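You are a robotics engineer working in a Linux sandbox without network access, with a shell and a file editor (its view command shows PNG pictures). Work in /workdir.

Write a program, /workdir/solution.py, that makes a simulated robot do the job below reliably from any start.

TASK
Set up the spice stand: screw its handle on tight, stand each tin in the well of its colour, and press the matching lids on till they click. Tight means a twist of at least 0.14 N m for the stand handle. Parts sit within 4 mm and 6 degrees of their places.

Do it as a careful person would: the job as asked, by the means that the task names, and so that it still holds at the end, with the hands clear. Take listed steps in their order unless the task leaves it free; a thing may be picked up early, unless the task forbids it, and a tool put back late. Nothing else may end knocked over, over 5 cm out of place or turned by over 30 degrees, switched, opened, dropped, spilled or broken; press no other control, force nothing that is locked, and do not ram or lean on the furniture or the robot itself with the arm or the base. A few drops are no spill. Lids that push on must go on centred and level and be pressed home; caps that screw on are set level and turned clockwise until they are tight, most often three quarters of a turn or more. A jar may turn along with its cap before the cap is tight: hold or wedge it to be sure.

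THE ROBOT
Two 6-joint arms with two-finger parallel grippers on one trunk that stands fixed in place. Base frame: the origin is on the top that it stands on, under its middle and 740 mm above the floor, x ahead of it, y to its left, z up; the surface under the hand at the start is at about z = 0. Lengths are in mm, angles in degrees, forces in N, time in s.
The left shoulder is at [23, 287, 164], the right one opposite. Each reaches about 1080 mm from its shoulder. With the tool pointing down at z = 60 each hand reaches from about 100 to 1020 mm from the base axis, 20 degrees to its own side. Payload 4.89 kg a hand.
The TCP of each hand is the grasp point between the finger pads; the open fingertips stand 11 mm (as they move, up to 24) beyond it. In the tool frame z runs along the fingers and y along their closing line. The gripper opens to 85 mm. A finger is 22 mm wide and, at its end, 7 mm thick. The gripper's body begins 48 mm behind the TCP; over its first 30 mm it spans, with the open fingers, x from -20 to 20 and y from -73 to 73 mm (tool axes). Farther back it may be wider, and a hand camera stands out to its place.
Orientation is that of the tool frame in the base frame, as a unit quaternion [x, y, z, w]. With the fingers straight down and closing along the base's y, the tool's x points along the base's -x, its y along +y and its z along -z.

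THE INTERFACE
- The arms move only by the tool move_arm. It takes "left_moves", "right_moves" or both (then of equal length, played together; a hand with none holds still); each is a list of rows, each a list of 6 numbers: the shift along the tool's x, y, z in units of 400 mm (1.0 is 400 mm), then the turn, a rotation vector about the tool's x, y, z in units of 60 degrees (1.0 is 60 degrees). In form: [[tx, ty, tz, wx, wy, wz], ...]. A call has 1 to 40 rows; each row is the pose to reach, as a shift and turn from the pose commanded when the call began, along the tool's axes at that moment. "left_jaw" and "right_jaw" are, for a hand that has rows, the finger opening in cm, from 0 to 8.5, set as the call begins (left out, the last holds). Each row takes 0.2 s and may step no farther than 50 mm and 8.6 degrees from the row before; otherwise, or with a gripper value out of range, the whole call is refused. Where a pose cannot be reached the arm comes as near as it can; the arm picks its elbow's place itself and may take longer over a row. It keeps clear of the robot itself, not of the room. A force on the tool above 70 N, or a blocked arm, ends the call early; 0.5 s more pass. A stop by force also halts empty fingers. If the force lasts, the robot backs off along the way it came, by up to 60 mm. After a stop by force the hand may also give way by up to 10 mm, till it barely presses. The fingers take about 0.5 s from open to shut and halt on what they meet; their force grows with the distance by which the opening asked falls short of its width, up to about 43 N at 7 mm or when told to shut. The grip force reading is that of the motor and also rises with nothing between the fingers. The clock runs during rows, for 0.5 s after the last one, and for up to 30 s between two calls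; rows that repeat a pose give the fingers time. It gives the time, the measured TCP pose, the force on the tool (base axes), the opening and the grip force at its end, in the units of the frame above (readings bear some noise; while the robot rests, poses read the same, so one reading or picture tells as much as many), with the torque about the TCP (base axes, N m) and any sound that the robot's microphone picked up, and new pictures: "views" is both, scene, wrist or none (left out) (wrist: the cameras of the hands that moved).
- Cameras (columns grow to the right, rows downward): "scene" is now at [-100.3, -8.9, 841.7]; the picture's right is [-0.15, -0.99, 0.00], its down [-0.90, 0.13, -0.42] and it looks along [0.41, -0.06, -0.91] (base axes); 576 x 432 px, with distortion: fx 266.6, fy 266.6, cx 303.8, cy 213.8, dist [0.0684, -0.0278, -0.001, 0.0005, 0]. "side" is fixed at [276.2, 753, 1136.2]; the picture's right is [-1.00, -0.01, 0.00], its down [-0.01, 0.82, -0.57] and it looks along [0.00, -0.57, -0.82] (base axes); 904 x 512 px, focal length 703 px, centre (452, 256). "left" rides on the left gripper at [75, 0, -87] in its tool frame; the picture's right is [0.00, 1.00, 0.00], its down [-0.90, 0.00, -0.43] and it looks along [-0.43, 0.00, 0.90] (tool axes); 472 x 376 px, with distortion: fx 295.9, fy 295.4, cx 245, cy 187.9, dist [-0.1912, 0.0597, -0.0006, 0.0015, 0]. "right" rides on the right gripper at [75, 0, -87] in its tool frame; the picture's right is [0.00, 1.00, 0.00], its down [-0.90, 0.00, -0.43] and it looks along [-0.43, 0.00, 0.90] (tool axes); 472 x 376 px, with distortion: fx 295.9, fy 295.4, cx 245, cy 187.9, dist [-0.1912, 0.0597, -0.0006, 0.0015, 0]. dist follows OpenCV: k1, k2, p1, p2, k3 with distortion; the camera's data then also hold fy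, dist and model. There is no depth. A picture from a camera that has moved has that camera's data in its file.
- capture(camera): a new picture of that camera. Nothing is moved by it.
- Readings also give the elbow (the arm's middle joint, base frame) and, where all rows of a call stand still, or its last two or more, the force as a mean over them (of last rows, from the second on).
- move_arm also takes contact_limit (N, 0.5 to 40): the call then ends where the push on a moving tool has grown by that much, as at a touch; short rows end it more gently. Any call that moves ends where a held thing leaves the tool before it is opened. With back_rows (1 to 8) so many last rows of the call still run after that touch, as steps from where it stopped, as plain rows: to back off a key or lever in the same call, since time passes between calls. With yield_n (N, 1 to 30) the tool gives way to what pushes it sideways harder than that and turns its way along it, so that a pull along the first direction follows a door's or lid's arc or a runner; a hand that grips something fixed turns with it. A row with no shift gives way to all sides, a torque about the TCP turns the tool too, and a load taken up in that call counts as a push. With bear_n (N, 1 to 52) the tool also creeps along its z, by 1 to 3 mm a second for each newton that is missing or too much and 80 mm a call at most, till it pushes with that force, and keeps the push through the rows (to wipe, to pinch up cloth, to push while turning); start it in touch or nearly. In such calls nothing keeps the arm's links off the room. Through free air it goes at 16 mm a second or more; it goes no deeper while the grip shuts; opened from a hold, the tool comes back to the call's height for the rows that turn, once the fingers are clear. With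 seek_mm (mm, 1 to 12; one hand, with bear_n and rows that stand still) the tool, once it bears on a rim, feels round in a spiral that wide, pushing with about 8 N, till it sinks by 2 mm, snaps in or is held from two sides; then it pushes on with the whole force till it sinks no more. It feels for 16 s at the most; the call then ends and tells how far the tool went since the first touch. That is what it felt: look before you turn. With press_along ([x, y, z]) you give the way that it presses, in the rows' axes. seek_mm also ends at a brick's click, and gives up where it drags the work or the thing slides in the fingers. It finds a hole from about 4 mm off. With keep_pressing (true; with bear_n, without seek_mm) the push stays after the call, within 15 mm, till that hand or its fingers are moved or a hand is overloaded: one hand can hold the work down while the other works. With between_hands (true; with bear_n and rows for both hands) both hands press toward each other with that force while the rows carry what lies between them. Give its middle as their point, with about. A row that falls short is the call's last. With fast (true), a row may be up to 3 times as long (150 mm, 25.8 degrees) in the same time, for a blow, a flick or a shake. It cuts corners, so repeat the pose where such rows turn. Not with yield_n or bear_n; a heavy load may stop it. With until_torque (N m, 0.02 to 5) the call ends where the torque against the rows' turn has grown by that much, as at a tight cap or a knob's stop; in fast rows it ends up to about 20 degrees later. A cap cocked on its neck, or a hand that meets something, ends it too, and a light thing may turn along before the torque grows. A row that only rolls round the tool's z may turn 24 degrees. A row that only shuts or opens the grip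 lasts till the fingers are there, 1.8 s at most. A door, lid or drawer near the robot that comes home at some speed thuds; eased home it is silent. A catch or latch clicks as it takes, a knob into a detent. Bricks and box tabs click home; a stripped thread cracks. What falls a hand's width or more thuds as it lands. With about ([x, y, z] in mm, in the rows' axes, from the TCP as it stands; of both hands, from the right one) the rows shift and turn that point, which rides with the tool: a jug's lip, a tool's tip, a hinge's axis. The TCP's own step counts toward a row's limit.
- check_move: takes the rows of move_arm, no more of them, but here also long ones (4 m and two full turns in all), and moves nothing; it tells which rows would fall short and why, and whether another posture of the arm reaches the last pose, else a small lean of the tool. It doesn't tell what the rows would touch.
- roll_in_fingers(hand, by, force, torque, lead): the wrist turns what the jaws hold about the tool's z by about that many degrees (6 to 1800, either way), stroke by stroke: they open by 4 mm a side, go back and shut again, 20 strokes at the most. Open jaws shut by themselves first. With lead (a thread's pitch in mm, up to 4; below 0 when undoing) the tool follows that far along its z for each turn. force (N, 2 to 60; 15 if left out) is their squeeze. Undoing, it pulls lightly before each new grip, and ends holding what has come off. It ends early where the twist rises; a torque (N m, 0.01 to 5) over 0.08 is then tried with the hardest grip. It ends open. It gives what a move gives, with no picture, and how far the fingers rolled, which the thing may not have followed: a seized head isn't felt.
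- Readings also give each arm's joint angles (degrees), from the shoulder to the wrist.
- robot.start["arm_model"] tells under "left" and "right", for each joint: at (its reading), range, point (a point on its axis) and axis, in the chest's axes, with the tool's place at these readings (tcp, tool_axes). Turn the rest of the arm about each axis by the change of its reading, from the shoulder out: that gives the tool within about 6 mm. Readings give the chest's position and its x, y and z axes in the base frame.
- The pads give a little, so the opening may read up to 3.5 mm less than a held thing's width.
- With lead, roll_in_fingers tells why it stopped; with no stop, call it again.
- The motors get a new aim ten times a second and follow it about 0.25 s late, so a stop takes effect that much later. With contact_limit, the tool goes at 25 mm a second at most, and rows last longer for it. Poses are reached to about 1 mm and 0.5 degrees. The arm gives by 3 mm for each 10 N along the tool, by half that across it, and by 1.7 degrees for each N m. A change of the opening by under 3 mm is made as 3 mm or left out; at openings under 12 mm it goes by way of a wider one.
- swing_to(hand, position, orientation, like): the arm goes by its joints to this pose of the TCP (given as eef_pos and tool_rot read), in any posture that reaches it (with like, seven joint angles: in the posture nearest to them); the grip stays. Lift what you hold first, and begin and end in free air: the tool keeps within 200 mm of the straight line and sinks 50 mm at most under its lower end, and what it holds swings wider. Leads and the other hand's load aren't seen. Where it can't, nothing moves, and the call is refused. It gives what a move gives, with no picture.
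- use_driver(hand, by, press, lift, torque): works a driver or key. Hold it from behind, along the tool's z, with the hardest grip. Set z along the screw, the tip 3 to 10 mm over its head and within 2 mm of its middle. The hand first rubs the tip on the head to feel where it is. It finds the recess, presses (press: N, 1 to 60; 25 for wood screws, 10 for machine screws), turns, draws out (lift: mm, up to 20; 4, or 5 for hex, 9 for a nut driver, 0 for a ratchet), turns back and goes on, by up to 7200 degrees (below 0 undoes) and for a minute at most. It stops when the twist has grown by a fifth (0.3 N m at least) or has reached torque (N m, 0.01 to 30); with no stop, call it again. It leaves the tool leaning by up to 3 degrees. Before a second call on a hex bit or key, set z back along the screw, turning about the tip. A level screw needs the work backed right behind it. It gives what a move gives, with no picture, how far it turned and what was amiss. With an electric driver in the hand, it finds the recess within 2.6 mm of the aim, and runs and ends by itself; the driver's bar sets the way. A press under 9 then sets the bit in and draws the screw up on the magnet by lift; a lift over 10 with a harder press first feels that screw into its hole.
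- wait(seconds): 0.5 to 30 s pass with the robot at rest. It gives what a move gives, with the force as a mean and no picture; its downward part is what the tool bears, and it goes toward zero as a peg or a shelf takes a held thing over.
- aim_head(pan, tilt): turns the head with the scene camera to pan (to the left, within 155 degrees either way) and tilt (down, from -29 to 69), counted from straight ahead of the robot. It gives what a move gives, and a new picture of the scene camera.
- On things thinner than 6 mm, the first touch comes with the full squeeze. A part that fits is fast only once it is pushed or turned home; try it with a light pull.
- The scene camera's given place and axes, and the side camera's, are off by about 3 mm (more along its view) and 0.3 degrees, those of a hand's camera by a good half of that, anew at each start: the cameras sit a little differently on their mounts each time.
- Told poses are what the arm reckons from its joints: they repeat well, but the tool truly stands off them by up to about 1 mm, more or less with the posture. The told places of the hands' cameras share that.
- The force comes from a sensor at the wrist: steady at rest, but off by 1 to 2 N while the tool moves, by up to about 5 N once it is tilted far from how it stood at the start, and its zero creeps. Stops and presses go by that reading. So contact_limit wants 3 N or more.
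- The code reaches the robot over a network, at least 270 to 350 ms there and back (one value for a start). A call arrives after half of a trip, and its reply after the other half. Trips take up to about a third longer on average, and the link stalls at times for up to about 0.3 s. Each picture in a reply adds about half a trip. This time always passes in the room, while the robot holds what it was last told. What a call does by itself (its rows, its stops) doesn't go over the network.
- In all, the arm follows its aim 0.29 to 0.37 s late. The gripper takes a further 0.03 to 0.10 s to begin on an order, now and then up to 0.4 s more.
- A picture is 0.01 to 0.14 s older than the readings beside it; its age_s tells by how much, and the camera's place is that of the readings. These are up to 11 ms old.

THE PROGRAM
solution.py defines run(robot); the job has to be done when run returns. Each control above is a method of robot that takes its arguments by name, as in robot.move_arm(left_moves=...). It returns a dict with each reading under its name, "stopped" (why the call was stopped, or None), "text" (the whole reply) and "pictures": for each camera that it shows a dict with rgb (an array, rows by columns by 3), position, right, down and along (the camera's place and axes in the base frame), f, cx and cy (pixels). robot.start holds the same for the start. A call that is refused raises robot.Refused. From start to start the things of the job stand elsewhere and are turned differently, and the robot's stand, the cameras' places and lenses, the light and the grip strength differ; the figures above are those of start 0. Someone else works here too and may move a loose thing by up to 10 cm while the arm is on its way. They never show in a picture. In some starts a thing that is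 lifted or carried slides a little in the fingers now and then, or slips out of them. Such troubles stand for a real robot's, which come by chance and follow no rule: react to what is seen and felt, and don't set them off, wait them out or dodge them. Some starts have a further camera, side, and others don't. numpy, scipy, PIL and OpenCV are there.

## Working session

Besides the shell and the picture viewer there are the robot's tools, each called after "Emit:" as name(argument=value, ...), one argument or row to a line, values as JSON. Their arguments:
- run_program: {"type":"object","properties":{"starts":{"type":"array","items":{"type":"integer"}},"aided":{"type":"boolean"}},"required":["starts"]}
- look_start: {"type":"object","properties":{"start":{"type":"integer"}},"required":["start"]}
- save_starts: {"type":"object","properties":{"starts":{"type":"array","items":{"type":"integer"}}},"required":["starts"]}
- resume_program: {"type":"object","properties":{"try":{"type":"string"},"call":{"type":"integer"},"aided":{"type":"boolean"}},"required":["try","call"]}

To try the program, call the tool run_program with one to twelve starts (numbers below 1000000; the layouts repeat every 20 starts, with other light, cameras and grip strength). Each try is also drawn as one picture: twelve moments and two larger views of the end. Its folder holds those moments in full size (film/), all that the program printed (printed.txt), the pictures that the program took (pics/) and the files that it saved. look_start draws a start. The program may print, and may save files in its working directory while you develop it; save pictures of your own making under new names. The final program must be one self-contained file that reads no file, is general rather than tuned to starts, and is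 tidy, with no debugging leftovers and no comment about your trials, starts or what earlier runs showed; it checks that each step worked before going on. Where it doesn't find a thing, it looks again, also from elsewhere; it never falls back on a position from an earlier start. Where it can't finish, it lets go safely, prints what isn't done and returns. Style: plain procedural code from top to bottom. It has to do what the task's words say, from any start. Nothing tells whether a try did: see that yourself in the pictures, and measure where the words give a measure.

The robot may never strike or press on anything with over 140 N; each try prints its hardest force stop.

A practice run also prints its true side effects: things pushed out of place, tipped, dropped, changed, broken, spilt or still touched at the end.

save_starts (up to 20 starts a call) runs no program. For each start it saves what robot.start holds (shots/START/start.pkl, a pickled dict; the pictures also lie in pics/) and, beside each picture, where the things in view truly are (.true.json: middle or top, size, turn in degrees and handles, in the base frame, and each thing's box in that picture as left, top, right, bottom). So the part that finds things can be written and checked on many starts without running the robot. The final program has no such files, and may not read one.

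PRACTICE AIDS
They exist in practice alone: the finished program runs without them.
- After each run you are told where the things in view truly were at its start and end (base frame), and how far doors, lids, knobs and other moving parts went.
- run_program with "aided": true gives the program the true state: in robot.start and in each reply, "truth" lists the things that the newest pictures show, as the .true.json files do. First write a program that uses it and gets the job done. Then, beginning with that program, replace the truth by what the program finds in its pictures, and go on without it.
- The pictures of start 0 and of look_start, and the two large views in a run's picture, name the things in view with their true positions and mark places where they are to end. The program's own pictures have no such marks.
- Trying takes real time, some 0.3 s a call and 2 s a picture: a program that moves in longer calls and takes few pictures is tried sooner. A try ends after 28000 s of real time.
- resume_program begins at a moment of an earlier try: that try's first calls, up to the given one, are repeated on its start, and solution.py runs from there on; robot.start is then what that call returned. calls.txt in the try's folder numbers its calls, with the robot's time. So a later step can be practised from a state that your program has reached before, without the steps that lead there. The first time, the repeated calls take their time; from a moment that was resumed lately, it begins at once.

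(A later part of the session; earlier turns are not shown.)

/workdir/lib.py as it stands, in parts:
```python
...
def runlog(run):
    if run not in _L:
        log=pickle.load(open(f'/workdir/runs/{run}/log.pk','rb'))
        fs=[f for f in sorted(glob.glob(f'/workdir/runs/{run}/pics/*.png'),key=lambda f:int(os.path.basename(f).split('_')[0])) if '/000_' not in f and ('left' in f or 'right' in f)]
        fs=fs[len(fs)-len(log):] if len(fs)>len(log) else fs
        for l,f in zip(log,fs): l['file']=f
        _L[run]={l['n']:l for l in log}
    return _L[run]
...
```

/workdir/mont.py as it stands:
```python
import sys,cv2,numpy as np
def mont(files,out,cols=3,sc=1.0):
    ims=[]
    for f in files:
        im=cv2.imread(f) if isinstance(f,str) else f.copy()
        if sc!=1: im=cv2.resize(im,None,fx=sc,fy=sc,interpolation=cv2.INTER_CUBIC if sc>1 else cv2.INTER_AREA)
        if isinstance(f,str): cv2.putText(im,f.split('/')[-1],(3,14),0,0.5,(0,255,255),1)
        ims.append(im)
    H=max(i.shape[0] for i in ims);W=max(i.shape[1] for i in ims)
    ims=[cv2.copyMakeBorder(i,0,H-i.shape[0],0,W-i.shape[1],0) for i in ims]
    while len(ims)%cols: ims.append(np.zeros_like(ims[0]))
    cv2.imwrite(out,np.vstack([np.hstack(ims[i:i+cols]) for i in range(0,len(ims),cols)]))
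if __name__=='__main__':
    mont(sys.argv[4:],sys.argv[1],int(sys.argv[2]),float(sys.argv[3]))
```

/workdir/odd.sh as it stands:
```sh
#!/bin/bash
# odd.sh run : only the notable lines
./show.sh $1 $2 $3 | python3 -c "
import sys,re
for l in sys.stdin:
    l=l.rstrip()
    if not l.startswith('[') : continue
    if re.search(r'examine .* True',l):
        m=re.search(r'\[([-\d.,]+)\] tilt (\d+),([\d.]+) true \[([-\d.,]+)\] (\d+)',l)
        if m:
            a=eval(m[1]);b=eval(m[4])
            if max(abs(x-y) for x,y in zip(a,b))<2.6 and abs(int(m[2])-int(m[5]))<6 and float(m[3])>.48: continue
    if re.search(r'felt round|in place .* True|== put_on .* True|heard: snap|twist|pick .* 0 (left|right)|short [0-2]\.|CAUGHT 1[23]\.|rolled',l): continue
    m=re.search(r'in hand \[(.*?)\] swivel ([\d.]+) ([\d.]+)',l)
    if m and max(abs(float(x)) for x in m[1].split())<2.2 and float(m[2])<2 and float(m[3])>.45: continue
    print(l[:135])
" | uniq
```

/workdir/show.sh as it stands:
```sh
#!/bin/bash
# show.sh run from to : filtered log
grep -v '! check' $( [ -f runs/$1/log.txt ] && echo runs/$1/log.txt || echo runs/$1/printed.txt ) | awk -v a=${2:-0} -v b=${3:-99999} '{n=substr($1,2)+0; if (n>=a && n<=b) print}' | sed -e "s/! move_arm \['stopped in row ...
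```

Emit:
run_program(
  starts=[68,69,70,71,72,73,75,76,77,79,63,78],
  aided=true,
)

```text
start 68: the program ran to its end; ended at 773 s after 420 calls; force stops 0; side effects: none; picture: runs/029_start68/film.png
truly, at the start (base frame, mm): spice stand middle [362.0, -58.0, 30.0], turned -90.0 degrees; yellow spice tin middle [353.0, 253.0, 36.0], turned -131.0 degrees; red spice tin middle [296.0, 101.0, 36.0], turned 86.0 degrees; green spice tin middle [481.0, 223.0, 36.0], turned -67.0 degrees; white spice tin middle [269.0, 311.0, 31.0], turned 118.0 degrees; black spice tin middle [468.0, 98.0, 36.0], turned 90.0 degrees; purple spice tin middle [387.0, 125.0, 36.0], turned -120.0 degrees; yellow tin lid middle [302.0, -393.0, 17.0], turned -169.0 degrees; red tin lid middle [509.0, -335.0, 17.0], turned 15.0 degrees; green tin lid middle [382.0, -212.0, 17.0], turned -83.0 degrees; white tin lid middle [454.0, -223.0, 17.0], turned 90.0 degrees; black tin lid middle [274.0, -224.0, 17.0], turned 90.0 degrees; purple tin lid middle [342.0, -301.0, 17.0], turned 43.0 degrees; stand handle middle [442.0, -404.0, 22.0], turned -68.0 degrees; spice stand leaflet middle [633.0, -47.0, 133.0], turned -90.0 degrees; white prep board middle [362.0, -58.0, 5.0], turned -90.0 degrees
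truly, at the end (base frame, mm): spice stand middle [362.0, -59.0, 30.0], turned -90.0 degrees; yellow spice tin middle [361.0, -132.0, 48.0], turned 130.0 degrees; red spice tin middle [425.0, -96.0, 48.0], turned 55.0 degrees; green spice tin middle [425.0, -24.0, 48.0], turned -66.0 degrees; white spice tin middle [362.0, 14.0, 48.0], turned 92.0 degrees; black spice tin middle [300.0, -23.0, 48.0], turned 29.0 degrees; purple spice tin middle [300.0, -96.0, 48.0], turned 168.0 degrees; yellow tin lid middle [361.0, -132.0, 70.0], turned 174.0 degrees; red tin lid middle [425.0, -96.0, 70.0], turned 119.0 degrees; green tin lid middle [425.0, -24.0, 70.0], turned -69.0 degrees; white tin lid middle [362.0, 14.0, 70.0], turned 176.0 degrees; black tin lid middle [300.0, -23.0, 70.0], turned 59.0 degrees; purple tin lid middle [300.0, -96.0, 70.0], turned 61.0 degrees; stand handle middle [362.0, -59.0, 83.0], turned -30.0 degrees; green napkin middle [338.0, -614.0, 23.0], its own corners [[353.0, -617.0, 1.0], [371.0, -510.0, 1.0], [306.0, -545.0, 14.0], [321.0, -733.0, 1.0]], 23% lying open
All done.

start 69: the program ran to its end; ended at 840 s after 455 calls; force stops 0; side effects: none; picture: runs/029_start69/film.png
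truly, at the start (base frame, mm): spice stand middle [358.0, 43.0, 30.0], turned -90.0 degrees; yellow spice tin middle [533.0, 316.0, 31.0], turned -69.0 degrees; red spice tin middle [162.0, 219.0, 23.0], turned -88.0 degrees; green spice tin middle [361.0, 312.0, 36.0], turned -69.0 degrees; white spice tin middle [293.0, 416.0, 31.0], turned -72.0 degrees; black spice tin middle [475.0, 228.0, 36.0], turned 55.0 degrees; purple spice tin middle [378.0, 203.0, 36.0], turned 105.0 degrees; yellow tin lid middle [290.0, -165.0, 17.0], turned -12.0 degrees; red tin lid middle [447.0, -204.0, 17.0], turned 90.0 degrees; green tin lid middle [380.0, -124.0, 17.0], turned 46.0 degrees; white tin lid middle [467.0, -131.0, 17.0], turned -65.0 degrees; black tin lid middle [482.0, -291.0, 17.0], turned 14.0 degrees; purple tin lid middle [334.0, -280.0, 17.0], turned 41.0 degrees; stand handle middle [603.0, -247.0, 15.0], turned -28.0 degrees; spice stand leaflet middle [633.0, 53.0, 133.0], turned -90.0 degrees; white prep board middle [358.0, 43.0, 5.0], turned -90.0 degrees
truly, at the end (base frame, mm): spice stand middle [358.0, 42.0, 30.0], turned -94.0 degrees; yellow spice tin middle [354.0, -30.0, 48.0], turned -82.0 degrees; red spice tin middle [418.0, 1.0, 48.0], turned -66.0 degrees; green spice tin middle [423.0, 73.0, 48.0], turned -132.0 degrees; white spice tin middle [364.0, 115.0, 48.0], turned -117.0 degrees; black spice tin middle [299.0, 82.0, 48.0], turned -13.0 degrees; purple spice tin middle [294.0, 11.0, 48.0], turned 47.0 degrees; yellow tin lid middle [354.0, -30.0, 70.0], turned -13.0 degrees; red tin lid middle [418.0, 1.0, 70.0], turned -170.0 degrees; green tin lid middle [423.0, 73.0, 70.0], turned -2.0 degrees; white tin lid middle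 [364.0, 115.0, 70.0], turned -6.0 degrees; black tin lid middle [299.0, 82.0, 70.0], turned 47.0 degrees; purple tin lid middle [294.0, 11.0, 70.0], turned 154.0 degrees; stand handle middle [358.0, 42.0, 83.0], turned 143.0 degrees; green napkin middle [338.0, -514.0, 23.0], its own corners [[353.0, -517.0, 1.0], [371.0, -410.0, 1.0], [306.0, -445.0, 14.0], [321.0, -633.0, 1.0]], 23% lying open
All done.

start 70: the program ran to its end; ended at 806 s after 462 calls; force stops 0; side effects: none; picture: runs/029_start70/film.png
truly, at the start (base frame, mm): spice stand middle [399.0, -51.0, 30.0], turned -84.0 degrees; yellow spice tin middle [360.0, 277.0, 36.0], turned -140.0 degrees; red spice tin middle [244.0, 140.0, 36.0], turned 129.0 degrees; green spice tin middle [501.0, 259.0, 36.0], turned 99.0 degrees; white spice tin middle [216.0, 235.0, 36.0], turned 61.0 degrees; black spice tin middle [453.0, 133.0, 36.0], turned -72.0 degrees; purple spice tin middle [363.0, 133.0, 36.0], turned -90.0 degrees; yellow tin lid middle [273.0, -294.0, 17.0], turned 90.0 degrees; red tin lid middle [499.0, -348.0, 17.0], turned -95.0 degrees; green tin lid middle [382.0, -246.0, 17.0], turned 178.0 degrees; white tin lid middle [453.0, -212.0, 17.0], turned 90.0 degrees; black tin lid middle [203.0, -245.0, 14.0], turned -170.0 degrees; purple tin lid middle [308.0, -363.0, 17.0], turned 83.0 degrees; stand handle middle [366.0, -415.0, 15.0], turned -3.0 degrees; spice stand leaflet middle [638.0, -57.0, 133.0], turned -91.0 degrees; white prep board middle [363.0, -47.0, 5.0], turned -90.0 degrees
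truly, at the end (base frame, mm): spice stand middle [398.0, -52.0, 30.0], turned -85.0 degrees; yellow spice tin middle [405.0, -125.0, 48.0], turned 126.0 degrees; red spice tin middle [464.0, -82.0, 48.0], turned 91.0 degrees; green spice tin middle [458.0, -11.0, 48.0], turned 106.0 degrees; white spice tin middle [392.0, 21.0, 48.0], turned 85.0 degrees; black spice tin middle [334.0, -21.0, 48.0], turned -146.0 degrees; purple spice tin middle [340.0, -93.0, 48.0], turned -154.0 degrees; yellow tin lid middle [405.0, -125.0, 70.0], turned 56.0 degrees; red tin lid middle [464.0, -82.0, 70.0], turned -114.0 degrees; green tin lid middle [458.0, -11.0, 70.0], turned 148.0 degrees; white tin lid middle [392.0, 21.0, 70.0], turned -157.0 degrees; black tin lid middle [334.0, -21.0, 70.0], turned 149.0 degrees; purple tin lid middle [340.0, -93.0, 70.0], turned 82.0 degrees; stand handle middle [398.0, -52.0, 83.0], turned 150.0 degrees; green napkin middle [338.0, -614.0, 23.0], its own corners [[353.0, -617.0, 1.0], [371.0, -510.0, 1.0], [306.0, -545.0, 14.0], [321.0, -733.0, 1.0]], 23% lying open
All done.

start 71: the program ran to its end; ended at 826 s after 450 calls; force stops 0; side effects: none; picture: runs/029_start71/film.png
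truly, at the start (base frame, mm): spice stand middle [309.0, 16.0, 30.0], turned -171.0 degrees; yellow spice tin middle [398.0, 369.0, 32.0], turned 167.0 degrees; red spice tin middle [287.0, 300.0, 36.0], turned 37.0 degrees; green spice tin middle [484.0, 283.0, 31.0], turned -43.0 degrees; white spice tin middle [176.0, 337.0, 36.0], turned -14.0 degrees; black spice tin middle [411.0, 181.0, 36.0], turned 104.0 degrees; purple spice tin middle [313.0, 183.0, 36.0], turned -90.0 degrees; yellow tin lid middle [283.0, -345.0, 17.0], turned -18.0 degrees; red tin lid middle [329.0, -253.0, 17.0], turned -60.0 degrees; green tin lid middle [313.0, -162.0, 17.0], turned 90.0 degrees; white tin lid middle [430.0, -168.0, 17.0], turned -45.0 degrees; black tin lid middle [191.0, -155.0, 17.0], turned -114.0 degrees; purple tin lid middle [452.0, -309.0, 17.0], turned -90.0 degrees; stand handle middle [232.0, -244.0, 25.0], turned 104.0 degrees; spice stand leaflet middle [583.0, 9.0, 133.0], turned -89.0 degrees
truly, at the end (base frame, mm): spice stand middle [309.0, 15.0, 30.0], turned -171.0 degrees; yellow spice tin middle [238.0, 2.0, 48.0], turned 82.0 degrees; red spice tin middle [284.0, -52.0, 48.0], turned -66.0 degrees; green spice tin middle [355.0, -41.0, 48.0], turned -83.0 degrees; white spice tin middle [381.0, 26.0, 48.0], turned -1.0 degrees; black spice tin middle [334.0, 82.0, 48.0], turned 58.0 degrees; purple spice tin middle [264.0, 70.0, 48.0], turned -12.0 degrees; yellow tin lid middle [238.0, 2.0, 70.0], turned -6.0 degrees; red tin lid middle [284.0, -52.0, 70.0], turned -84.0 degrees; green tin lid middle [355.0, -41.0, 70.0], turned 42.0 degrees; white tin lid middle [381.0, 26.0, 70.0], turned -56.0 degrees; black tin lid middle [334.0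, 82.0, 70.0], turned -110.0 degrees; purple tin lid middle [264.0, 70.0, 70.0], turned -13.0 degrees; stand handle middle [309.0, 15.0, 83.0], turned -36.0 degrees; green napkin middle [288.0, -564.0, 23.0], its own corners [[303.0, -567.0, 1.0], [321.0, -460.0, 1.0], [256.0, -495.0, 14.0], [271.0, -683.0, 1.0]], 23% lying open
All done.

start 72: the program ran to its end; ended at 822 s after 429 calls; force stops 0; side effects: none; picture: runs/029_start72/film.png
truly, at the start (base frame, mm): spice stand middle [363.0, 53.0, 30.0], turned -90.0 degrees; yellow spice tin middle [431.0, 402.0, 36.0], turned 137.0 degrees; red spice tin middle [332.0, 418.0, 32.0], turned 133.0 degrees; green spice tin middle [541.0, 314.0, 26.0], turned 104.0 degrees; white spice tin middle [196.0, 365.0, 32.0], turned 69.0 degrees; black spice tin middle [462.0, 213.0, 36.0], turned 137.0 degrees; purple spice tin middle [363.0, 233.0, 36.0], turned -90.0 degrees; yellow tin lid middle [476.0, -189.0, 17.0], turned -155.0 degrees; red tin lid middle [455.0, -302.0, 16.0], turned -49.0 degrees; green tin lid middle [363.0, -112.0, 17.0], turned 90.0 degrees; white tin lid middle [453.0, -112.0, 17.0], turned 90.0 degrees; black tin lid middle [378.0, -204.0, 17.0], turned -6.0 degrees; purple tin lid middle [336.0, -306.0, 15.0], turned -30.0 degrees; stand handle middle [208.0, -80.0, 22.0], turned -132.0 degrees; spice stand leaflet middle [633.0, 53.0, 133.0], turned -90.0 degrees; white prep board middle [363.0, 53.0, 5.0], turned -90.0 degrees
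truly, at the end (base frame, mm): spice stand middle [362.0, 52.0, 30.0], turned -90.0 degrees; yellow spice tin middle [361.0, -20.0, 48.0], turned 42.0 degrees; red spice tin middle [424.0, 15.0, 48.0], turned -3.0 degrees; green spice tin middle [425.0, 87.0, 48.0], turned 166.0 degrees; white spice tin middle [363.0, 125.0, 48.0], turned -40.0 degrees; black spice tin middle [299.0, 89.0, 48.0], turned 121.0 degrees; purple spice tin middle [300.0, 16.0, 48.0], turned -170.0 degrees; yellow tin lid middle [361.0, -20.0, 70.0], turned -60.0 degrees; red tin lid middle [424.0, 15.0, 70.0], turned 3.0 degrees; green tin lid middle [425.0, 87.0, 70.0], turned 47.0 degrees; white tin lid middle [363.0, 125.0, 70.0], turned 122.0 degrees; black tin lid middle [299.0, 89.0, 70.0], turned 25.0 degrees; purple tin lid middle [300.0, 16.0, 70.0], turned 31.0 degrees; stand handle middle [362.0, 52.0, 83.0], turned -13.0 degrees; green napkin middle [338.0, -514.0, 23.0], its own corners [[353.0, -517.0, 1.0], [371.0, -410.0, 1.0], [306.0, -445.0, 14.0], [321.0, -633.0, 1.0]], 23% lying open
All done.

start 73: the program ran to its end; ended at 895 s after 507 calls; force stops 0; side effects: none; picture: runs/029_start73/film.png
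truly, at the start (base frame, mm): spice stand middle [313.0, -47.0, 30.0], turned -90.0 degrees; yellow spice tin middle [313.0, 223.0, 36.0], turned -81.0 degrees; red spice tin middle [145.0, 141.0, 32.0], turned -125.0 degrees; green spice tin middle [382.0, 201.0, 36.0], turned -108.0 degrees; white spice tin middle [282.0, 350.0, 23.0], turned 174.0 degrees; black spice tin middle [415.0, 111.0, 36.0], turned -46.0 degrees; purple spice tin middle [313.0, 133.0, 36.0], turned -90.0 degrees; yellow tin lid middle [222.0, -319.0, 17.0], turned -6.0 degrees; red tin lid middle [261.0, -402.0, 16.0], turned -110.0 degrees; green tin lid middle [305.0, -257.0, 17.0], turned 0.0 degrees; white tin lid middle [403.0, -212.0, 17.0], turned 90.0 degrees; black tin lid middle [403.0, -294.0, 17.0], turned 98.0 degrees; purple tin lid middle [179.0, -223.0, 17.0], turned 77.0 degrees; stand handle middle [427.0, -412.0, 20.0], turned -123.0 degrees; spice stand leaflet middle [583.0, -47.0, 133.0], turned -90.0 degrees; white prep board middle [313.0, -47.0, 5.0], turned -90.0 degrees
truly, at the end (base frame, mm): spice stand middle [313.0, -48.0, 30.0], turned -91.0 degrees; yellow spice tin middle [312.0, -120.0, 48.0], turned -154.0 degrees; red spice tin middle [375.0, -85.0, 48.0], turned -174.0 degrees; green spice tin middle [377.0, -13.0, 48.0], turned -100.0 degrees; white spice tin middle [314.0, 23.0, 48.0], turned 145.0 degrees; black spice tin middle [252.0, -12.0, 48.0], turned -119.0 degrees; purple spice tin middle [250.0, -85.0, 48.0], turned -168.0 degrees; yellow tin lid middle [312.0, -120.0, 70.0], turned -55.0 degrees; red tin lid middle [375.0, -85.0, 70.0], turned 94.0 degrees; green tin lid middle [377.0, -13.0, 70.0], turned -28.0 degrees; white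 tin lid middle [314.0, 23.0, 70.0], turned 140.0 degrees; black tin lid middle [252.0, -12.0, 70.0], turned -112.0 degrees; purple tin lid middle [250.0, -85.0, 70.0], turned 33.0 degrees; stand handle middle [313.0, -48.0, 83.0], turned 28.0 degrees; green napkin middle [288.0, -614.0, 23.0], its own corners [[303.0, -617.0, 1.0], [321.0, -510.0, 1.0], [256.0, -545.0, 14.0], [271.0, -733.0, 1.0]], 23% lying open; spice stand leaflet middle [583.0, -47.0, 133.0], turned -90.0 degrees
All done.

start 75: the program ran to its end; ended at 798 s after 434 calls; force stops 0; side effects: none; picture: runs/029_start75/film.png
truly, at the start (base frame, mm): spice stand middle [304.0, 13.0, 30.0], turned -90.0 degrees; yellow spice tin middle [403.0, 389.0, 30.0], turned 146.0 degrees; red spice tin middle [242.0, 165.0, 36.0], turned 7.0 degrees; green spice tin middle [432.0, 311.0, 36.0], turned -169.0 degrees; white spice tin middle [166.0, 238.0, 36.0], turned 140.0 degrees; black spice tin middle [365.0, 199.0, 36.0], turned -5.0 degrees; purple spice tin middle [304.0, 193.0, 36.0], turned -90.0 degrees; yellow tin lid middle [214.0, -234.0, 17.0], turned 90.0 degrees; red tin lid middle [255.0, -298.0, 17.0], turned 92.0 degrees; green tin lid middle [304.0, -152.0, 17.0], turned 90.0 degrees; white tin lid middle [391.0, -198.0, 17.0], turned -138.0 degrees; black tin lid middle [214.0, -152.0, 17.0], turned 90.0 degrees; purple tin lid middle [418.0, -280.0, 17.0], turned 90.0 degrees; stand handle middle [327.0, -446.0, 15.0], turned -99.0 degrees; spice stand leaflet middle [580.0, -30.0, 133.0], turned -92.0 degrees; white prep board middle [304.0, 13.0, 5.0], turned -90.0 degrees
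truly, at the end (base frame, mm): spice stand middle [304.0, 12.0, 30.0], turned -91.0 degrees; yellow spice tin middle [303.0, -60.0, 48.0], turned 114.0 degrees; red spice tin middle [367.0, -25.0, 48.0], turned -22.0 degrees; green spice tin middle [367.0, 46.0, 48.0], turned -160.0 degrees; white spice tin middle [306.0, 84.0, 48.0], turned 165.0 degrees; black spice tin middle [243.0, 49.0, 48.0], turned -73.0 degrees; purple spice tin middle [242.0, -23.0, 48.0], turned -105.0 degrees; yellow tin lid middle [303.0, -60.0, 70.0], turned 103.0 degrees; red tin lid middle [367.0, -25.0, 70.0], turned 112.0 degrees; green tin lid middle [367.0, 46.0, 70.0], turned 59.0 degrees; white tin lid middle [306.0, 84.0, 70.0], turned -43.0 degrees; black tin lid middle [243.0, 49.0, 70.0], turned 47.0 degrees; purple tin lid middle [242.0, -23.0, 70.0], turned 117.0 degrees; stand handle middle [304.0, 12.0, 83.0], turned -158.0 degrees; green napkin middle [288.0, -564.0, 23.0], its own corners [[303.0, -567.0, 1.0], [321.0, -460.0, 1.0], [256.0, -495.0, 14.0], [271.0, -683.0, 1.0]], 23% lying open
All done.

start 76: the program ran to its end; ended at 877 s after 464 calls; force stops 0; side effects: none; picture: runs/029_start76/film.png
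truly, at the start (base frame, mm): spice stand middle [311.0, 1.0, 30.0], turned -89.0 degrees; yellow spice tin middle [318.0, 397.0, 23.0], turned 174.0 degrees; red spice tin middle [185.0, 176.0, 36.0], turned -121.0 degrees; green spice tin middle [507.0, 307.0, 23.0], turned -93.0 degrees; white spice tin middle [185.0, 255.0, 36.0], turned -72.0 degrees; black spice tin middle [429.0, 162.0, 36.0], turned -160.0 degrees; purple spice tin middle [308.0, 181.0, 36.0], turned -89.0 degrees; yellow tin lid middle [366.0, -274.0, 17.0], turned 99.0 degrees; red tin lid middle [455.0, -257.0, 17.0], turned 132.0 degrees; green tin lid middle [313.0, -164.0, 17.0], turned 91.0 degrees; white tin lid middle [403.0, -163.0, 17.0], turned 91.0 degrees; black tin lid middle [359.0, -356.0, 15.0], turned -25.0 degrees; purple tin lid middle [450.0, -349.0, 14.0], turned -101.0 degrees; stand handle middle [289.0, -246.0, 25.0], turned -21.0 degrees; spice stand leaflet middle [583.0, 3.0, 133.0], turned -90.0 degrees; white prep board middle [311.0, 1.0, 5.0], turned -89.0 degrees
truly, at the end (base frame, mm): spice stand middle [309.0, 0.0, 30.0], turned -90.0 degrees; yellow spice tin middle [311.0, -71.0, 48.0], turned -86.0 degrees; red spice tin middle [372.0, -36.0, 48.0], turned -158.0 degrees; green spice tin middle [372.0, 36.0, 48.0], turned -115.0 degrees; white spice tin middle [310.0, 73.0, 48.0], turned -88.0 degrees; black spice tin middle [246.0, 37.0, 48.0], turned 125.0 degrees; purple spice tin middle [247.0, -36.0, 48.0], turned -179.0 degrees; yellow tin lid middle [311.0, -71.0, 70.0], turned 113.0 degrees; red tin lid middle [372.0, -36.0, 70.0], turned -137.0 degrees; green tin lid middle [372.0, 36.0, 70.0], turned 62.0 degrees; white tin lid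 middle [310.0, 73.0, 70.0], turned 162.0 degrees; black tin lid middle [246.0, 37.0, 70.0], turned 24.0 degrees; purple tin lid middle [247.0, -36.0, 70.0], turned -20.0 degrees; stand handle middle [309.0, 0.0, 83.0], turned 100.0 degrees; green napkin middle [288.0, -564.0, 23.0], its own corners [[303.0, -567.0, 1.0], [321.0, -460.0, 1.0], [256.0, -495.0, 14.0], [271.0, -683.0, 1.0]], 23% lying open
All done.

start 77: the program ran to its end; ended at 817 s after 444 calls; force stops 0; side effects: none; picture: runs/029_start77/film.png
truly, at the start (base frame, mm): spice stand middle [313.0, 3.0, 30.0], turned -90.0 degrees; yellow spice tin middle [328.0, 289.0, 36.0], turned -25.0 degrees; red spice tin middle [114.0, 150.0, 23.0], turned 91.0 degrees; green spice tin middle [322.0, 376.0, 31.0], turned 132.0 degrees; white spice tin middle [143.0, 265.0, 31.0], turned -23.0 degrees; black spice tin middle [403.0, 183.0, 36.0], turned -72.0 degrees; purple spice tin middle [325.0, 199.0, 36.0], turned 34.0 degrees; yellow tin lid middle [232.0, -276.0, 17.0], turned -175.0 degrees; red tin lid middle [403.0, -244.0, 17.0], turned 90.0 degrees; green tin lid middle [313.0, -162.0, 17.0], turned 90.0 degrees; white tin lid middle [424.0, -167.0, 17.0], turned 94.0 degrees; black tin lid middle [242.0, -161.0, 17.0], turned 21.0 degrees; purple tin lid middle [313.0, -244.0, 17.0], turned 90.0 degrees; stand handle middle [415.0, -326.0, 25.0], turned 151.0 degrees; spice stand leaflet middle [584.0, 3.0, 133.0], turned -89.0 degrees; white prep board middle [313.0, 3.0, 5.0], turned -90.0 degrees
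truly, at the end (base frame, mm): spice stand middle [313.0, 2.0, 30.0], turned -90.0 degrees; yellow spice tin middle [313.0, -70.0, 48.0], turned -100.0 degrees; green spice tin middle [376.0, 38.0, 48.0], turned 69.0 degrees; white spice tin middle [314.0, 74.0, 48.0], turned -44.0 degrees; black spice tin middle [250.0, 39.0, 48.0], turned -142.0 degrees; purple spice tin middle [250.0, -33.0, 48.0], turned -72.0 degrees; yellow tin lid middle [313.0, -70.0, 70.0], turned -126.0 degrees; red tin lid middle [375.0, -35.0, 70.0], turned 61.0 degrees; green tin lid middle [376.0, 38.0, 70.0], turned 80.0 degrees; white tin lid middle [314.0, 74.0, 70.0], turned 152.0 degrees; black tin lid middle [250.0, 39.0, 70.0], turned -19.0 degrees; purple tin lid middle [250.0, -33.0, 70.0], turned 109.0 degrees; stand handle middle [313.0, 2.0, 83.0], turned -162.0 degrees; green napkin middle [288.0, -564.0, 23.0], its own corners [[303.0, -567.0, 1.0], [321.0, -460.0, 1.0], [256.0, -495.0, 14.0], [271.0, -683.0, 1.0]], 23% lying open
All done.

start 79: the program ran to its end; ended at 823 s after 423 calls; force stops 0; side effects: none; picture: runs/029_start79/film.png
truly, at the start (base frame, mm): spice stand middle [347.0, 62.0, 30.0], turned 13.0 degrees; yellow spice tin middle [391.0, 421.0, 32.0], turned -43.0 degrees; red spice tin middle [273.0, 233.0, 36.0], turned -108.0 degrees; green spice tin middle [509.0, 369.0, 36.0], turned -144.0 degrees; white spice tin middle [280.0, 451.0, 23.0], turned 175.0 degrees; black spice tin middle [436.0, 257.0, 36.0], turned 60.0 degrees; purple spice tin middle [347.0, 267.0, 36.0], turned -145.0 degrees; yellow tin lid middle [338.0, -308.0, 14.0], turned 84.0 degrees; red tin lid middle [381.0, -211.0,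 17.0], turned 107.0 degrees; green tin lid middle [351.0, -120.0, 17.0], turned 133.0 degrees; white tin lid middle [453.0, -112.0, 17.0], turned 90.0 degrees; black tin lid middle [205.0, -136.0, 15.0], turned -11.0 degrees; purple tin lid middle [495.0, -298.0, 15.0], turned 121.0 degrees; stand handle middle [278.0, -213.0, 25.0], turned -50.0 degrees; spice stand leaflet middle [629.0, 33.0, 133.0], turned -89.0 degrees; white prep board middle [363.0, 53.0, 5.0], turned -90.0 degrees
truly, at the end (base frame, mm): spice stand middle [346.0, 61.0, 30.0], turned 12.0 degrees; yellow spice tin middle [418.0, 76.0, 48.0], turned -139.0 degrees; red spice tin middle [369.0, 129.0, 48.0], turned -35.0 degrees; green spice tin middle [298.0, 114.0, 48.0], turned 134.0 degrees; white spice tin middle [277.0, 46.0, 48.0], turned -120.0 degrees; black spice tin middle [324.0, -8.0, 48.0], turned -3.0 degrees; purple spice tin middle [394.0, 8.0, 48.0], turned 143.0 degrees; yellow tin lid middle [418.0, 76.0, 70.0], turned 176.0 degrees; red tin lid middle [369.0, 129.0, 70.0], turned 134.0 degrees; green tin lid middle [298.0, 114.0, 70.0], turned -133.0 degrees; white tin lid middle [277.0, 46.0, 70.0], turned 80.0 degrees; black tin lid middle [324.0, -8.0, 70.0], turned 62.0 degrees; purple tin lid middle [394.0, 8.0, 70.0], turned 147.0 degrees; stand handle middle [346.0, 61.0, 83.0], turned 114.0 degrees; green napkin middle [338.0, -514.0, 23.0], its own corners [[353.0, -517.0, 1.0], [371.0, -410.0, 1.0], [306.0, -445.0, 14.0], [321.0, -633.0, 1.0]], 23% lying open
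All done.

start 63: the program ran to its end; ended at 884 s after 515 calls; force stops 0; side effects: none; picture: runs/029_start63/film.png
truly, at the start (base frame, mm): spice stand middle [316.0, 17.0, 30.0], turned -91.0 degrees; yellow spice tin middle [320.0, 287.0, 36.0], turned -82.0 degrees; red spice tin middle [218.0, 190.0, 36.0], turned -142.0 degrees; green spice tin middle [370.0, 359.0, 36.0], turned 149.0 degrees; white spice tin middle [253.0, 309.0, 36.0], turned -83.0 degrees; black spice tin middle [409.0, 196.0, 36.0], turned -73.0 degrees; purple spice tin middle [305.0, 216.0, 36.0], turned 139.0 degrees; yellow tin lid middle [213.0, -255.0, 17.0], turned -152.0 degrees; red tin lid middle [421.0, -290.0, 17.0], turned -22.0 degrees; green tin lid middle [315.0, -177.0, 17.0], turned -108.0 degrees; white tin lid middle [440.0, -165.0, 17.0], turned 176.0 degrees; black tin lid middle [234.0, -158.0, 17.0], turned -104.0 degrees; purple tin lid middle [292.0, -292.0, 17.0], turned 175.0 degrees; stand handle middle [278.0, -357.0, 15.0], turned -88.0 degrees; spice stand leaflet middle [587.0, 56.0, 133.0], turned -91.0 degrees
truly, at the end (base frame, mm): spice stand middle [316.0, 16.0, 30.0], turned -93.0 degrees; yellow spice tin middle [314.0, -56.0, 48.0], turned -117.0 degrees; red spice tin middle [377.0, -22.0, 48.0], turned 168.0 degrees; green spice tin middle [380.0, 49.0, 48.0], turned 136.0 degrees; white spice tin middle [319.0, 89.0, 48.0], turned -158.0 degrees; black spice tin middle [255.0, 55.0, 48.0], turned -151.0 degrees; purple spice tin middle [253.0, -16.0, 48.0], turned 59.0 degrees; yellow tin lid middle [314.0, -56.0, 70.0], turned -162.0 degrees; red tin lid middle [377.0, -22.0, 70.0], turned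 -44.0 degrees; green tin lid middle [380.0, 49.0, 70.0], turned -126.0 degrees; white tin lid middle [319.0, 89.0, 70.0], turned -118.0 degrees; black tin lid middle [255.0, 55.0, 70.0], turned -109.0 degrees; purple tin lid middle [253.0, -16.0, 70.0], turned -153.0 degrees; stand handle middle [316.0, 16.0, 83.0], turned -118.0 degrees; green napkin middle [288.0, -564.0, 23.0], its own corners [[303.0, -567.0, 1.0], [321.0, -460.0, 1.0], [256.0, -495.0, 14.0], [271.0, -683.0, 1.0]], 23% lying open
All done.

start 78: the program ran to its end; ended at 1150 s after 659 calls; force stops 0; side effects: none; picture: runs/029_start78/film.png
truly, at the start (base frame, mm): spice stand middle [313.0, -47.0, 30.0], turned -90.0 degrees; yellow spice tin middle [354.0, 319.0, 32.0], turned 132.0 degrees; red spice tin middle [113.0, 115.0, 23.0], turned 91.0 degrees; green spice tin middle [460.0, 211.0, 36.0], turned -116.0 degrees; white spice tin middle [113.0, 247.0, 23.0], turned 88.0 degrees; black spice tin middle [390.0, 116.0, 36.0], turned 23.0 degrees; purple spice tin middle [313.0, 133.0, 36.0], turned -90.0 degrees; yellow tin lid middle [223.0, -294.0, 17.0], turned 90.0 degrees; red tin lid middle [470.0, -299.0, 15.0], turned -11.0 degrees; green tin lid middle [327.0, -256.0, 17.0], turned -20.0 degrees; white tin lid middle [403.0, -212.0, 17.0], turned 90.0 degrees; black tin lid middle [223.0, -212.0, 17.0], turned 90.0 degrees; purple tin lid middle [294.0, -368.0, 17.0], turned 22.0 degrees; stand handle middle [411.0, -394.0, 22.0], turned -52.0 degrees; spice stand leaflet middle [583.0, -47.0, 133.0], turned -90.0 degrees; white prep board middle [313.0, -47.0, 5.0], turned -90.0 degrees
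truly, at the end (base frame, mm): spice stand middle [323.0, -48.0, 30.0], turned -92.0 degrees; yellow spice tin middle [322.0, -121.0, 48.0], turned 116.0 degrees; red spice tin middle [385.0, -87.0, 48.0], turned -111.0 degrees; green spice tin middle [387.0, -14.0, 48.0], turned -107.0 degrees; white spice tin middle [326.0, 23.0, 48.0], turned 114.0 degrees; black spice tin middle [263.0, -11.0, 48.0], turned -26.0 degrees; purple spice tin middle [260.0, -84.0, 48.0], turned -96.0 degrees; yellow tin lid middle [322.0, -121.0, 70.0], turned 154.0 degrees; red tin lid middle [385.0, -87.0, 70.0], turned 50.0 degrees; green tin lid middle [387.0, -14.0, 70.0], turned -56.0 degrees; white tin lid middle [326.0, 23.0, 70.0], turned 169.0 degrees; black tin lid middle [263.0, -11.0, 70.0], turned 93.0 degrees; purple tin lid middle [260.0, -84.0, 70.0], turned 15.0 degrees; stand handle middle [323.0, -48.0, 83.0], turned -74.0 degrees; green napkin middle [288.0, -614.0, 23.0], its own corners [[303.0, -617.0, 1.0], [321.0, -510.0, 1.0], [256.0, -545.0, 14.0], [271.0, -733.0, 1.0]], 23% lying open; spice stand leaflet middle [583.0, -47.0, 133.0], turned -90.0 degrees
All done.
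```

```bash
cd /workdir; ./odd.sh 029_start78 | grep -v -E 'find stand|survey|NAMING 1[34] 13' | cut -c1-125 | head -70
```

```text
[59 99s] pick handle 60 right 20.8 44
[68 115s] set down [ 365. -433. 95.]
[114 283s] ! move_arm [stopped in row 2 right hand: the held thing left the tool] [104.5,248.2,69.0] F [-7.8,-2.4,15.1] Mz 0.
[114 283s] pick white tin 60 FAILED 45.3 28
[116 285s] ! move_arm [stopped in row 4 right hand: the held thing left the tool] [222.9,205.4,98.5] F [-0.4,-1.6,0.3] Mz 0.1
[128 285s] NO ROUTE left [ 56. 822. 290.] [443. 451. 290.]
[136 304s] NAMING 1 1 missing []
[136 304s] SEARCH white tin True [155.5,243.8,23.0] tilt 90 true [156.0,243.0,23.0] 90
[141 314s] examine white tin True [153.5,244.2,23.0] tilt 90,0.47 true [156.0,243.0,23.0] 90
[141 314s] pick white tin 60 FAILED 45.3 16
[150 333s] examine white tin True [159.0,242.4,23.0] tilt 90,0.62 true [156.0,243.0,23.0] 90
[155 341s] pick white tin 60 right 45.3 28
[164 356s] set down [256. 220. 70.]
[197 408s] NAMING 1 1 missing []
[204 420s] pick green tin 60 left 45.6 28
[212 430s] set down [500. 335. 73.]
[216 435s] examine green tin True [511.5,285.3,26.0] tilt 0,0.52 true [505.0,282.0,31.0] 16
[220 438s] examine green tin True [510.8,284.5,26.0] tilt 0,0.53 true [505.0,282.0,31.0] 16
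[222 440s] examine green tin True [510.9,284.7,26.0] tilt 0,0.49 true [505.0,282.0,31.0] 16
[227 448s] in hand [ 4.7 0.8 -5.4] swivel 12.0 0.54 [505.5,282.5,59.4] tilt 12
[235 460s] CAUGHT 9.6 off [-1.5 0. ] F [0.4,-0.1,0.2]
[236 468s] short 3.7 off [-2. 0.2] F [-0.5,0.3,1.6]
[243 477s] examine red tin True [115.8,115.2,23.0] tilt 90,0.73 true [113.0,115.0,23.0] 90
[245 480s] examine red tin True [115.7,115.1,23.0] tilt 90,0.75 true [113.0,115.0,23.0] 90
[250 488s] pick red tin 60 left 45.9 40
[253 494s] ! move_arm [stopped in row 20 left hand: the held thing left the tool] [204.0,132.9,100.6] F [0.9,-2.2,0.6] Mz -0.
[253 494s] set down [204. 133. 101.]
[259 500s] NAMING 1 1 missing []
[259 500s] SEARCH red tin True [136.8,239.8,23.0] tilt 90 true [136.0,238.0,23.0] 90
[265 516s] examine red tin True [138.7,237.8,23.0] tilt 90,0.79 true [136.0,238.0,23.0] 90
[267 518s] examine red tin True [138.9,237.8,23.0] tilt 90,0.78 true [136.0,238.0,23.0] 90
[272 526s] pick red tin 60 right 45.3 28
[281 543s] set down [245. 213. 70.]
[297 570s] ! move_arm [stopped in row 4 left hand: the held thing left the tool] [198.4,175.1,209.5] F [0.2,0.3,0.7] Mz -0.01
[297 570s] set down [198. 175. 210.]
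[297 570s] == put_on red tin FAILED
[303 575s] NAMING 1 1 missing []
[303 575s] SEARCH red tin True [118.5,7.6,23.0] tilt 90 true [119.0,7.0,23.0] 90
[317 601s] pick red tin 60 right 45.3 28
[322 609s] in hand [-1.6 -2.4 -0.6] swivel 0.1 0.8 [202.4,124.4,59.8] tilt 0
[327 618s] set down [228. 176. 74.]
[337 634s] examine red tin False GONE true [277.0,116.0,36.0] 0
[337 634s] NAMING 1 1 missing []
[494 880s] in hand [-1.3 0.8 2.4] swivel 20.7 0.59 [476.0,-302.9,41.7] tilt 17
[494 880s] pick red lid 60 right 50.8 17
[503 893s] set down [ 408. -390. 88.]
[541 951s] pick yellow lid 60 right 50.5 17
[550 964s] set down [ 414. -300. 64.]
[600 1049s] CAUGHT 9.1 off [0.5 0.3] F [-0.3,-0.4,2.1]
[610 1065s] CAUGHT 7.2 off [ 0.6 -0.1] F [0.1,-0.4,1.7]
[620 1080s] short 3.8 off [0.3 0.1] F [-0.2,0.2,1.2]
[659 1150s] cpu 67 real 2057 {move_arm: 353,1325,check_move: 151,147,capture: 150,244,roll_in_fingers: 5,258}
```

```bash
cd /workdir && for s in 63 68 69 70 71 72 73 75 76 77 79; do echo "#### $s"; ./odd.sh 029_start$s | grep -v -E 'find stand|survey|NAMING 1[34] 13|cpu|set down|pick .* 60 (left|right)|CAUGHT 1[01]|short 3.[01]|swivel [012]\..* 0\.[4-9]' | cut -c1-105; done
```

```text
#### 63
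[55 91s] pick handle 90 left 20.8 44
[67 91s] NO ROUTE right [ 444. -417. 290.] [ 367. -537. 290.]
[91 122s] NO ROUTE right [ 367. -537. 290.] [ 444. -417. 290.]
[101 144s] NO ROUTE left [ 356. -407. 96.] [ 356. -405. 95.]
[106 150s] ! move_arm ["left hand out of reach,approached as far as the arm can: row 2 row 2: the arm wou
[127 185s] examine handle True [427.1,-425.5,46.5] tilt 0,0.42 true [426.0,-424.0,47.0] 0
[129 187s] examine handle True [427.2,-425.7,46.5] tilt 0,0.43 true [426.0,-424.0,47.0] 0
[160 331s] pick white tin 60 FAILED 28.0 28
[162 331s] pick white tin 60 FAILED 28.0 28
[187 367s] examine white tin True [227.0,275.7,36.0] tilt 0,0.53 true [224.0,276.0,36.0] 0
[326 573s] examine white lid False GONE true [400.0,-133.0,17.0] 0
[326 573s] NAMING 1 1 missing []
[331 579s] examine white lid True [402.8,-134.1,17.0] tilt 0,0.51 true [400.0,-133.0,17.0] 0
[333 581s] examine white lid True [402.7,-133.9,17.0] tilt 0,0.54 true [400.0,-133.0,17.0] 0
[387 669s] examine red lid True [423.8,-291.5,17.0] tilt 0,0.76 true [421.0,-290.0,17.0] 0
#### 68
[174 365s] examine yellow tin False GONE true [254.0,254.0,36.0] 0
[174 365s] NAMING 0 1 missing [yellow tin]
[175 367s] pick yellow tin 0 FAILED 45.6
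[181 372s] NAMING 1 1 missing []
[181 372s] SEARCH yellow tin True [252.5,253.7,36.0] tilt 0 true [254.0,254.0,36.0] 0
[271 517s] short -0.5 off [-0.4 0.1] F [-1.6,-0.3,2.5]
#### 69
[151 326s] pick red tin 60 FAILED 45.6 28
[168 361s] ! move_arm [heard: thud,stopped in row 20 right hand: the held thing left the tool] [162.8,103
[177 377s] NAMING 1 1 missing []
[177 377s] SEARCH red tin True [219.1,127.5,36.0] tilt 0 true [219.0,128.0,36.0] 0
[307 583s] in hand [-1.5 -0.3 4.2] swivel 3.7 0.66 [363.2,115.7,86.3] tilt 4
[310 593s] short -1.8 off [-0.8 0.3] F [0.2,1.1,2.6]
#### 70
[51 86s] pick handle 75 FAILED 0.0 27
[62 101s] pick handle 90 right 20.0 44
[179 361s] examine red tin False GONE true [292.0,158.0,36.0] 0
[179 361s] NAMING 1 1 missing []
#### 71
[52 90s] examine handle False GONE true [219.0,-291.0,25.0] 91
[52 90s] NAMING 1 1 missing []
[53 93s] pick handle 60 FAILED 0.0 44
[92 147s] CAUGHT 9.1 off [-0.9 0.1] F [0.3,0.4,0.2]
[265 517s] short 4.2 off [0. 0.1] F [0.0,0.9,1.0]
[274 530s] examine white lid True [428.9,-169.6,17.0] tilt 0,0.48 true [430.0,-168.0,17.0] 0
[373 694s] CAUGHT 5.2 off [-0.1 -0.3] F [0.7,-0.9,3.1]
#### 72
[280 557s] in hand [-1.9 0.2 4.7] swivel 3.2 0.61 [361.9,126.1,130.2] tilt 3
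[285 568s] short -2.0 off [-0.9 -0.1] F [-0.3,-0.1,2.5]
[393 757s] short 3.4 off [-1.4 -0.1] F [0.0,-1.0,2.9]
#### 73
[71 118s] examine handle True [423.3,-427.0,46.5] tilt 0,0.4 true [422.0,-427.0,47.0] 0
[73 120s] examine handle True [423.3,-427.2,46.5] tilt 0,0.4 true [422.0,-427.0,47.0] 0
[160 349s] ! move_arm [stopped in row 5 left hand: the held thing left the tool] [393.4,123.3,139.8] F [-
[160 349s] == put_on green tin FAILED
[166 354s] NAMING 1 1 missing []
[166 354s] SEARCH green tin True [380.1,200.1,36.0] tilt 0 true [380.0,200.0,36.0] 0
[350 644s] in hand [-7.1 0. 5.4] swivel 15.4 0.59 [298.8,-248.6,33.2] tilt 15
[359 658s] examine red lid True [302.6,-250.0,17.0] tilt 0,0.76 true [300.0,-249.0,17.0] 0
[359 658s] NAMING 1 1 missing []
[361 660s] examine red lid True [302.6,-249.8,17.0] tilt 0,0.78 true [300.0,-249.0,17.0] 0
[372 674s] in hand [-0.2 0.1 0.5] swivel 3.5 0.78 [377.5,-86.4,90.2] tilt 3
[443 774s] NO ROUTE right [ 444. -418. 290.] [ 315. -213. 330.]
#### 75
[44 61s] MAKE ROOM handle
[64 112s] in hand [ 0.4 -1.1 -4.2] swivel 3.3 0.48 [424.8,-446.7,73.8] tilt 3
[425 779s] short 3.2 off [0. 0.8] F [0.0,-0.7,2.5]
#### 76
[138 328s] pick green tin 75 left 45.9 16
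[150 346s] examine green tin True [502.0,351.5,23.0] tilt 90,0.73 true [502.0,348.0,23.0] 90
[152 349s] examine green tin True [502.0,351.4,23.0] tilt 90,0.7 true [502.0,348.0,23.0] 90
[418 788s] in hand [-2.6 0. 5.3] swivel 7.4 0.6 [449.7,-346.6,41.7] tilt 13
[427 806s] in hand [-0.7 0.5 3.6] swivel 27.8 0.57 [243.0,-36.8,67.7] tilt 28
[427 806s] short -1.5 off [-5.3 0. ] F [0.9,1.7,2.5]
#### 77
[264 517s] examine white lid True [425.5,-165.9,17.0] tilt 0,0.46 true [424.0,-167.0,17.0] 0
[352 664s] in hand [-2.9 -0.1 12.7] swivel 3.4 0.61 [229.2,-266.8,37.6] tilt 3
#### 79
[371 727s] examine purple lid True [495.4,-299.9,17.0] tilt 0,0.79 true [495.0,-299.0,14.0] 18
[378 739s] in hand [-0.1 -0.8 2.8] swivel 6.9 0.74 [494.4,-299.5,43.1] tilt 15
```

```bash
cd /workdir && cat > /tmp/a.py <<'E'
exec(open('lib.py').read())
last=None
for n,l in runlog('029_start78').items():
    t=l['truth'].get('stand')
    if t and (t['centre'],t['yaw'])!=last: print(n,t['centre'],t['yaw']); last=(t['centre'],t['yaw'])
E
python3 /tmp/a.py; ./show.sh 029_start78 105 118; ./show.sh 029_start78 248 254; ./show.sh 029_start78 284 298;  ./show.sh 029_start69 158 170; sed -n '251,254p;295,298p' runs/029_start78/calls.txt | cut -c1-200
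```

```text
7 [313.0, -47.0, 30.0] -90.0
102 [312.0, -48.0, 30.0] -90.0
133 [323.0, -49.0, 30.0] -92.0
534 [323.0, -48.0, 30.0] -92.0
[108 272s] examine white tin True [114.3,246.9,23.0] tilt 90,0.65 true [113.0,247.0,23.0] 90
[110 274s] examine white tin True [114.6,246.9,23.0] tilt 90,0.64 true [113.0,247.0,23.0] 90
[114 283s] ! move_arm [stopped in row 2 right hand: the held thing left the tool] [104.5,248.2,69.0] F [-7.8,-2.4,15.1] Mz 0.05 w 0.0
[114 283s] pick white tin 60 FAILED 45.3 28
[116 285s] ! move_arm [stopped in row 4 right hand: the held thing left the tool] [222.9,205.4,98.5] F [-0.4,-1.6,0.3] Mz 0.11 w 0.0
[250 488s] pick red tin 60 left 45.9 40
[253 494s] ! move_arm [stopped in row 20 left hand: the held thing left the tool] [204.0,132.9,100.6] F [0.9,-2.2,0.6] Mz -0.15 w 0.0
[253 494s] set down [204. 133. 101.]
[287 557s] examine red tin True [198.4,174.8,36.0] tilt 0,0.63 true [198.0,174.0,36.0] 0
[289 559s] examine red tin True [198.3,174.7,36.0] tilt 0,0.66 true [198.0,174.0,36.0] 0
[294 568s] in hand [-0.1 0.1 -1.7] swivel 0.1 0.82 [198.3,175.3,67.4] tilt 0
[294 568s] pick red tin 0 left 45.6 
[297 570s] ! move_arm [stopped in row 4 left hand: the held thing left the tool] [198.4,175.1,209.5] F [0.2,0.3,0.7] Mz -0.01 w 0.0
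[297 570s] set down [198. 175. 210.]
[297 570s] == put_on red tin FAILED
[158 344s] examine red tin True [161.7,220.3,23.0] tilt 90,0.72 true [162.0,219.0,23.0] 90
[160 346s] examine red tin True [162.6,220.4,23.0] tilt 90,0.72 true [162.0,219.0,23.0] 90
[165 354s] pick red tin 60 right 45.1 28
[168 361s] ! move_arm [heard: thud,stopped in row 20 right hand: the held thing left the tool] [162.8,103.4,182.6] F [-2.2,0.8,-2.1] Mz 0.11 w 0.0
[168 361s] set down [163. 103. 183.]
251 489.0 s check_move
252 489.3 s check_move
253 494.0 s move_arm
254 494.4 s check_move
295 568.5 s check_move
296 568.8 s check_move
297 570.4 s move_arm
298 570.8 s check_move
```

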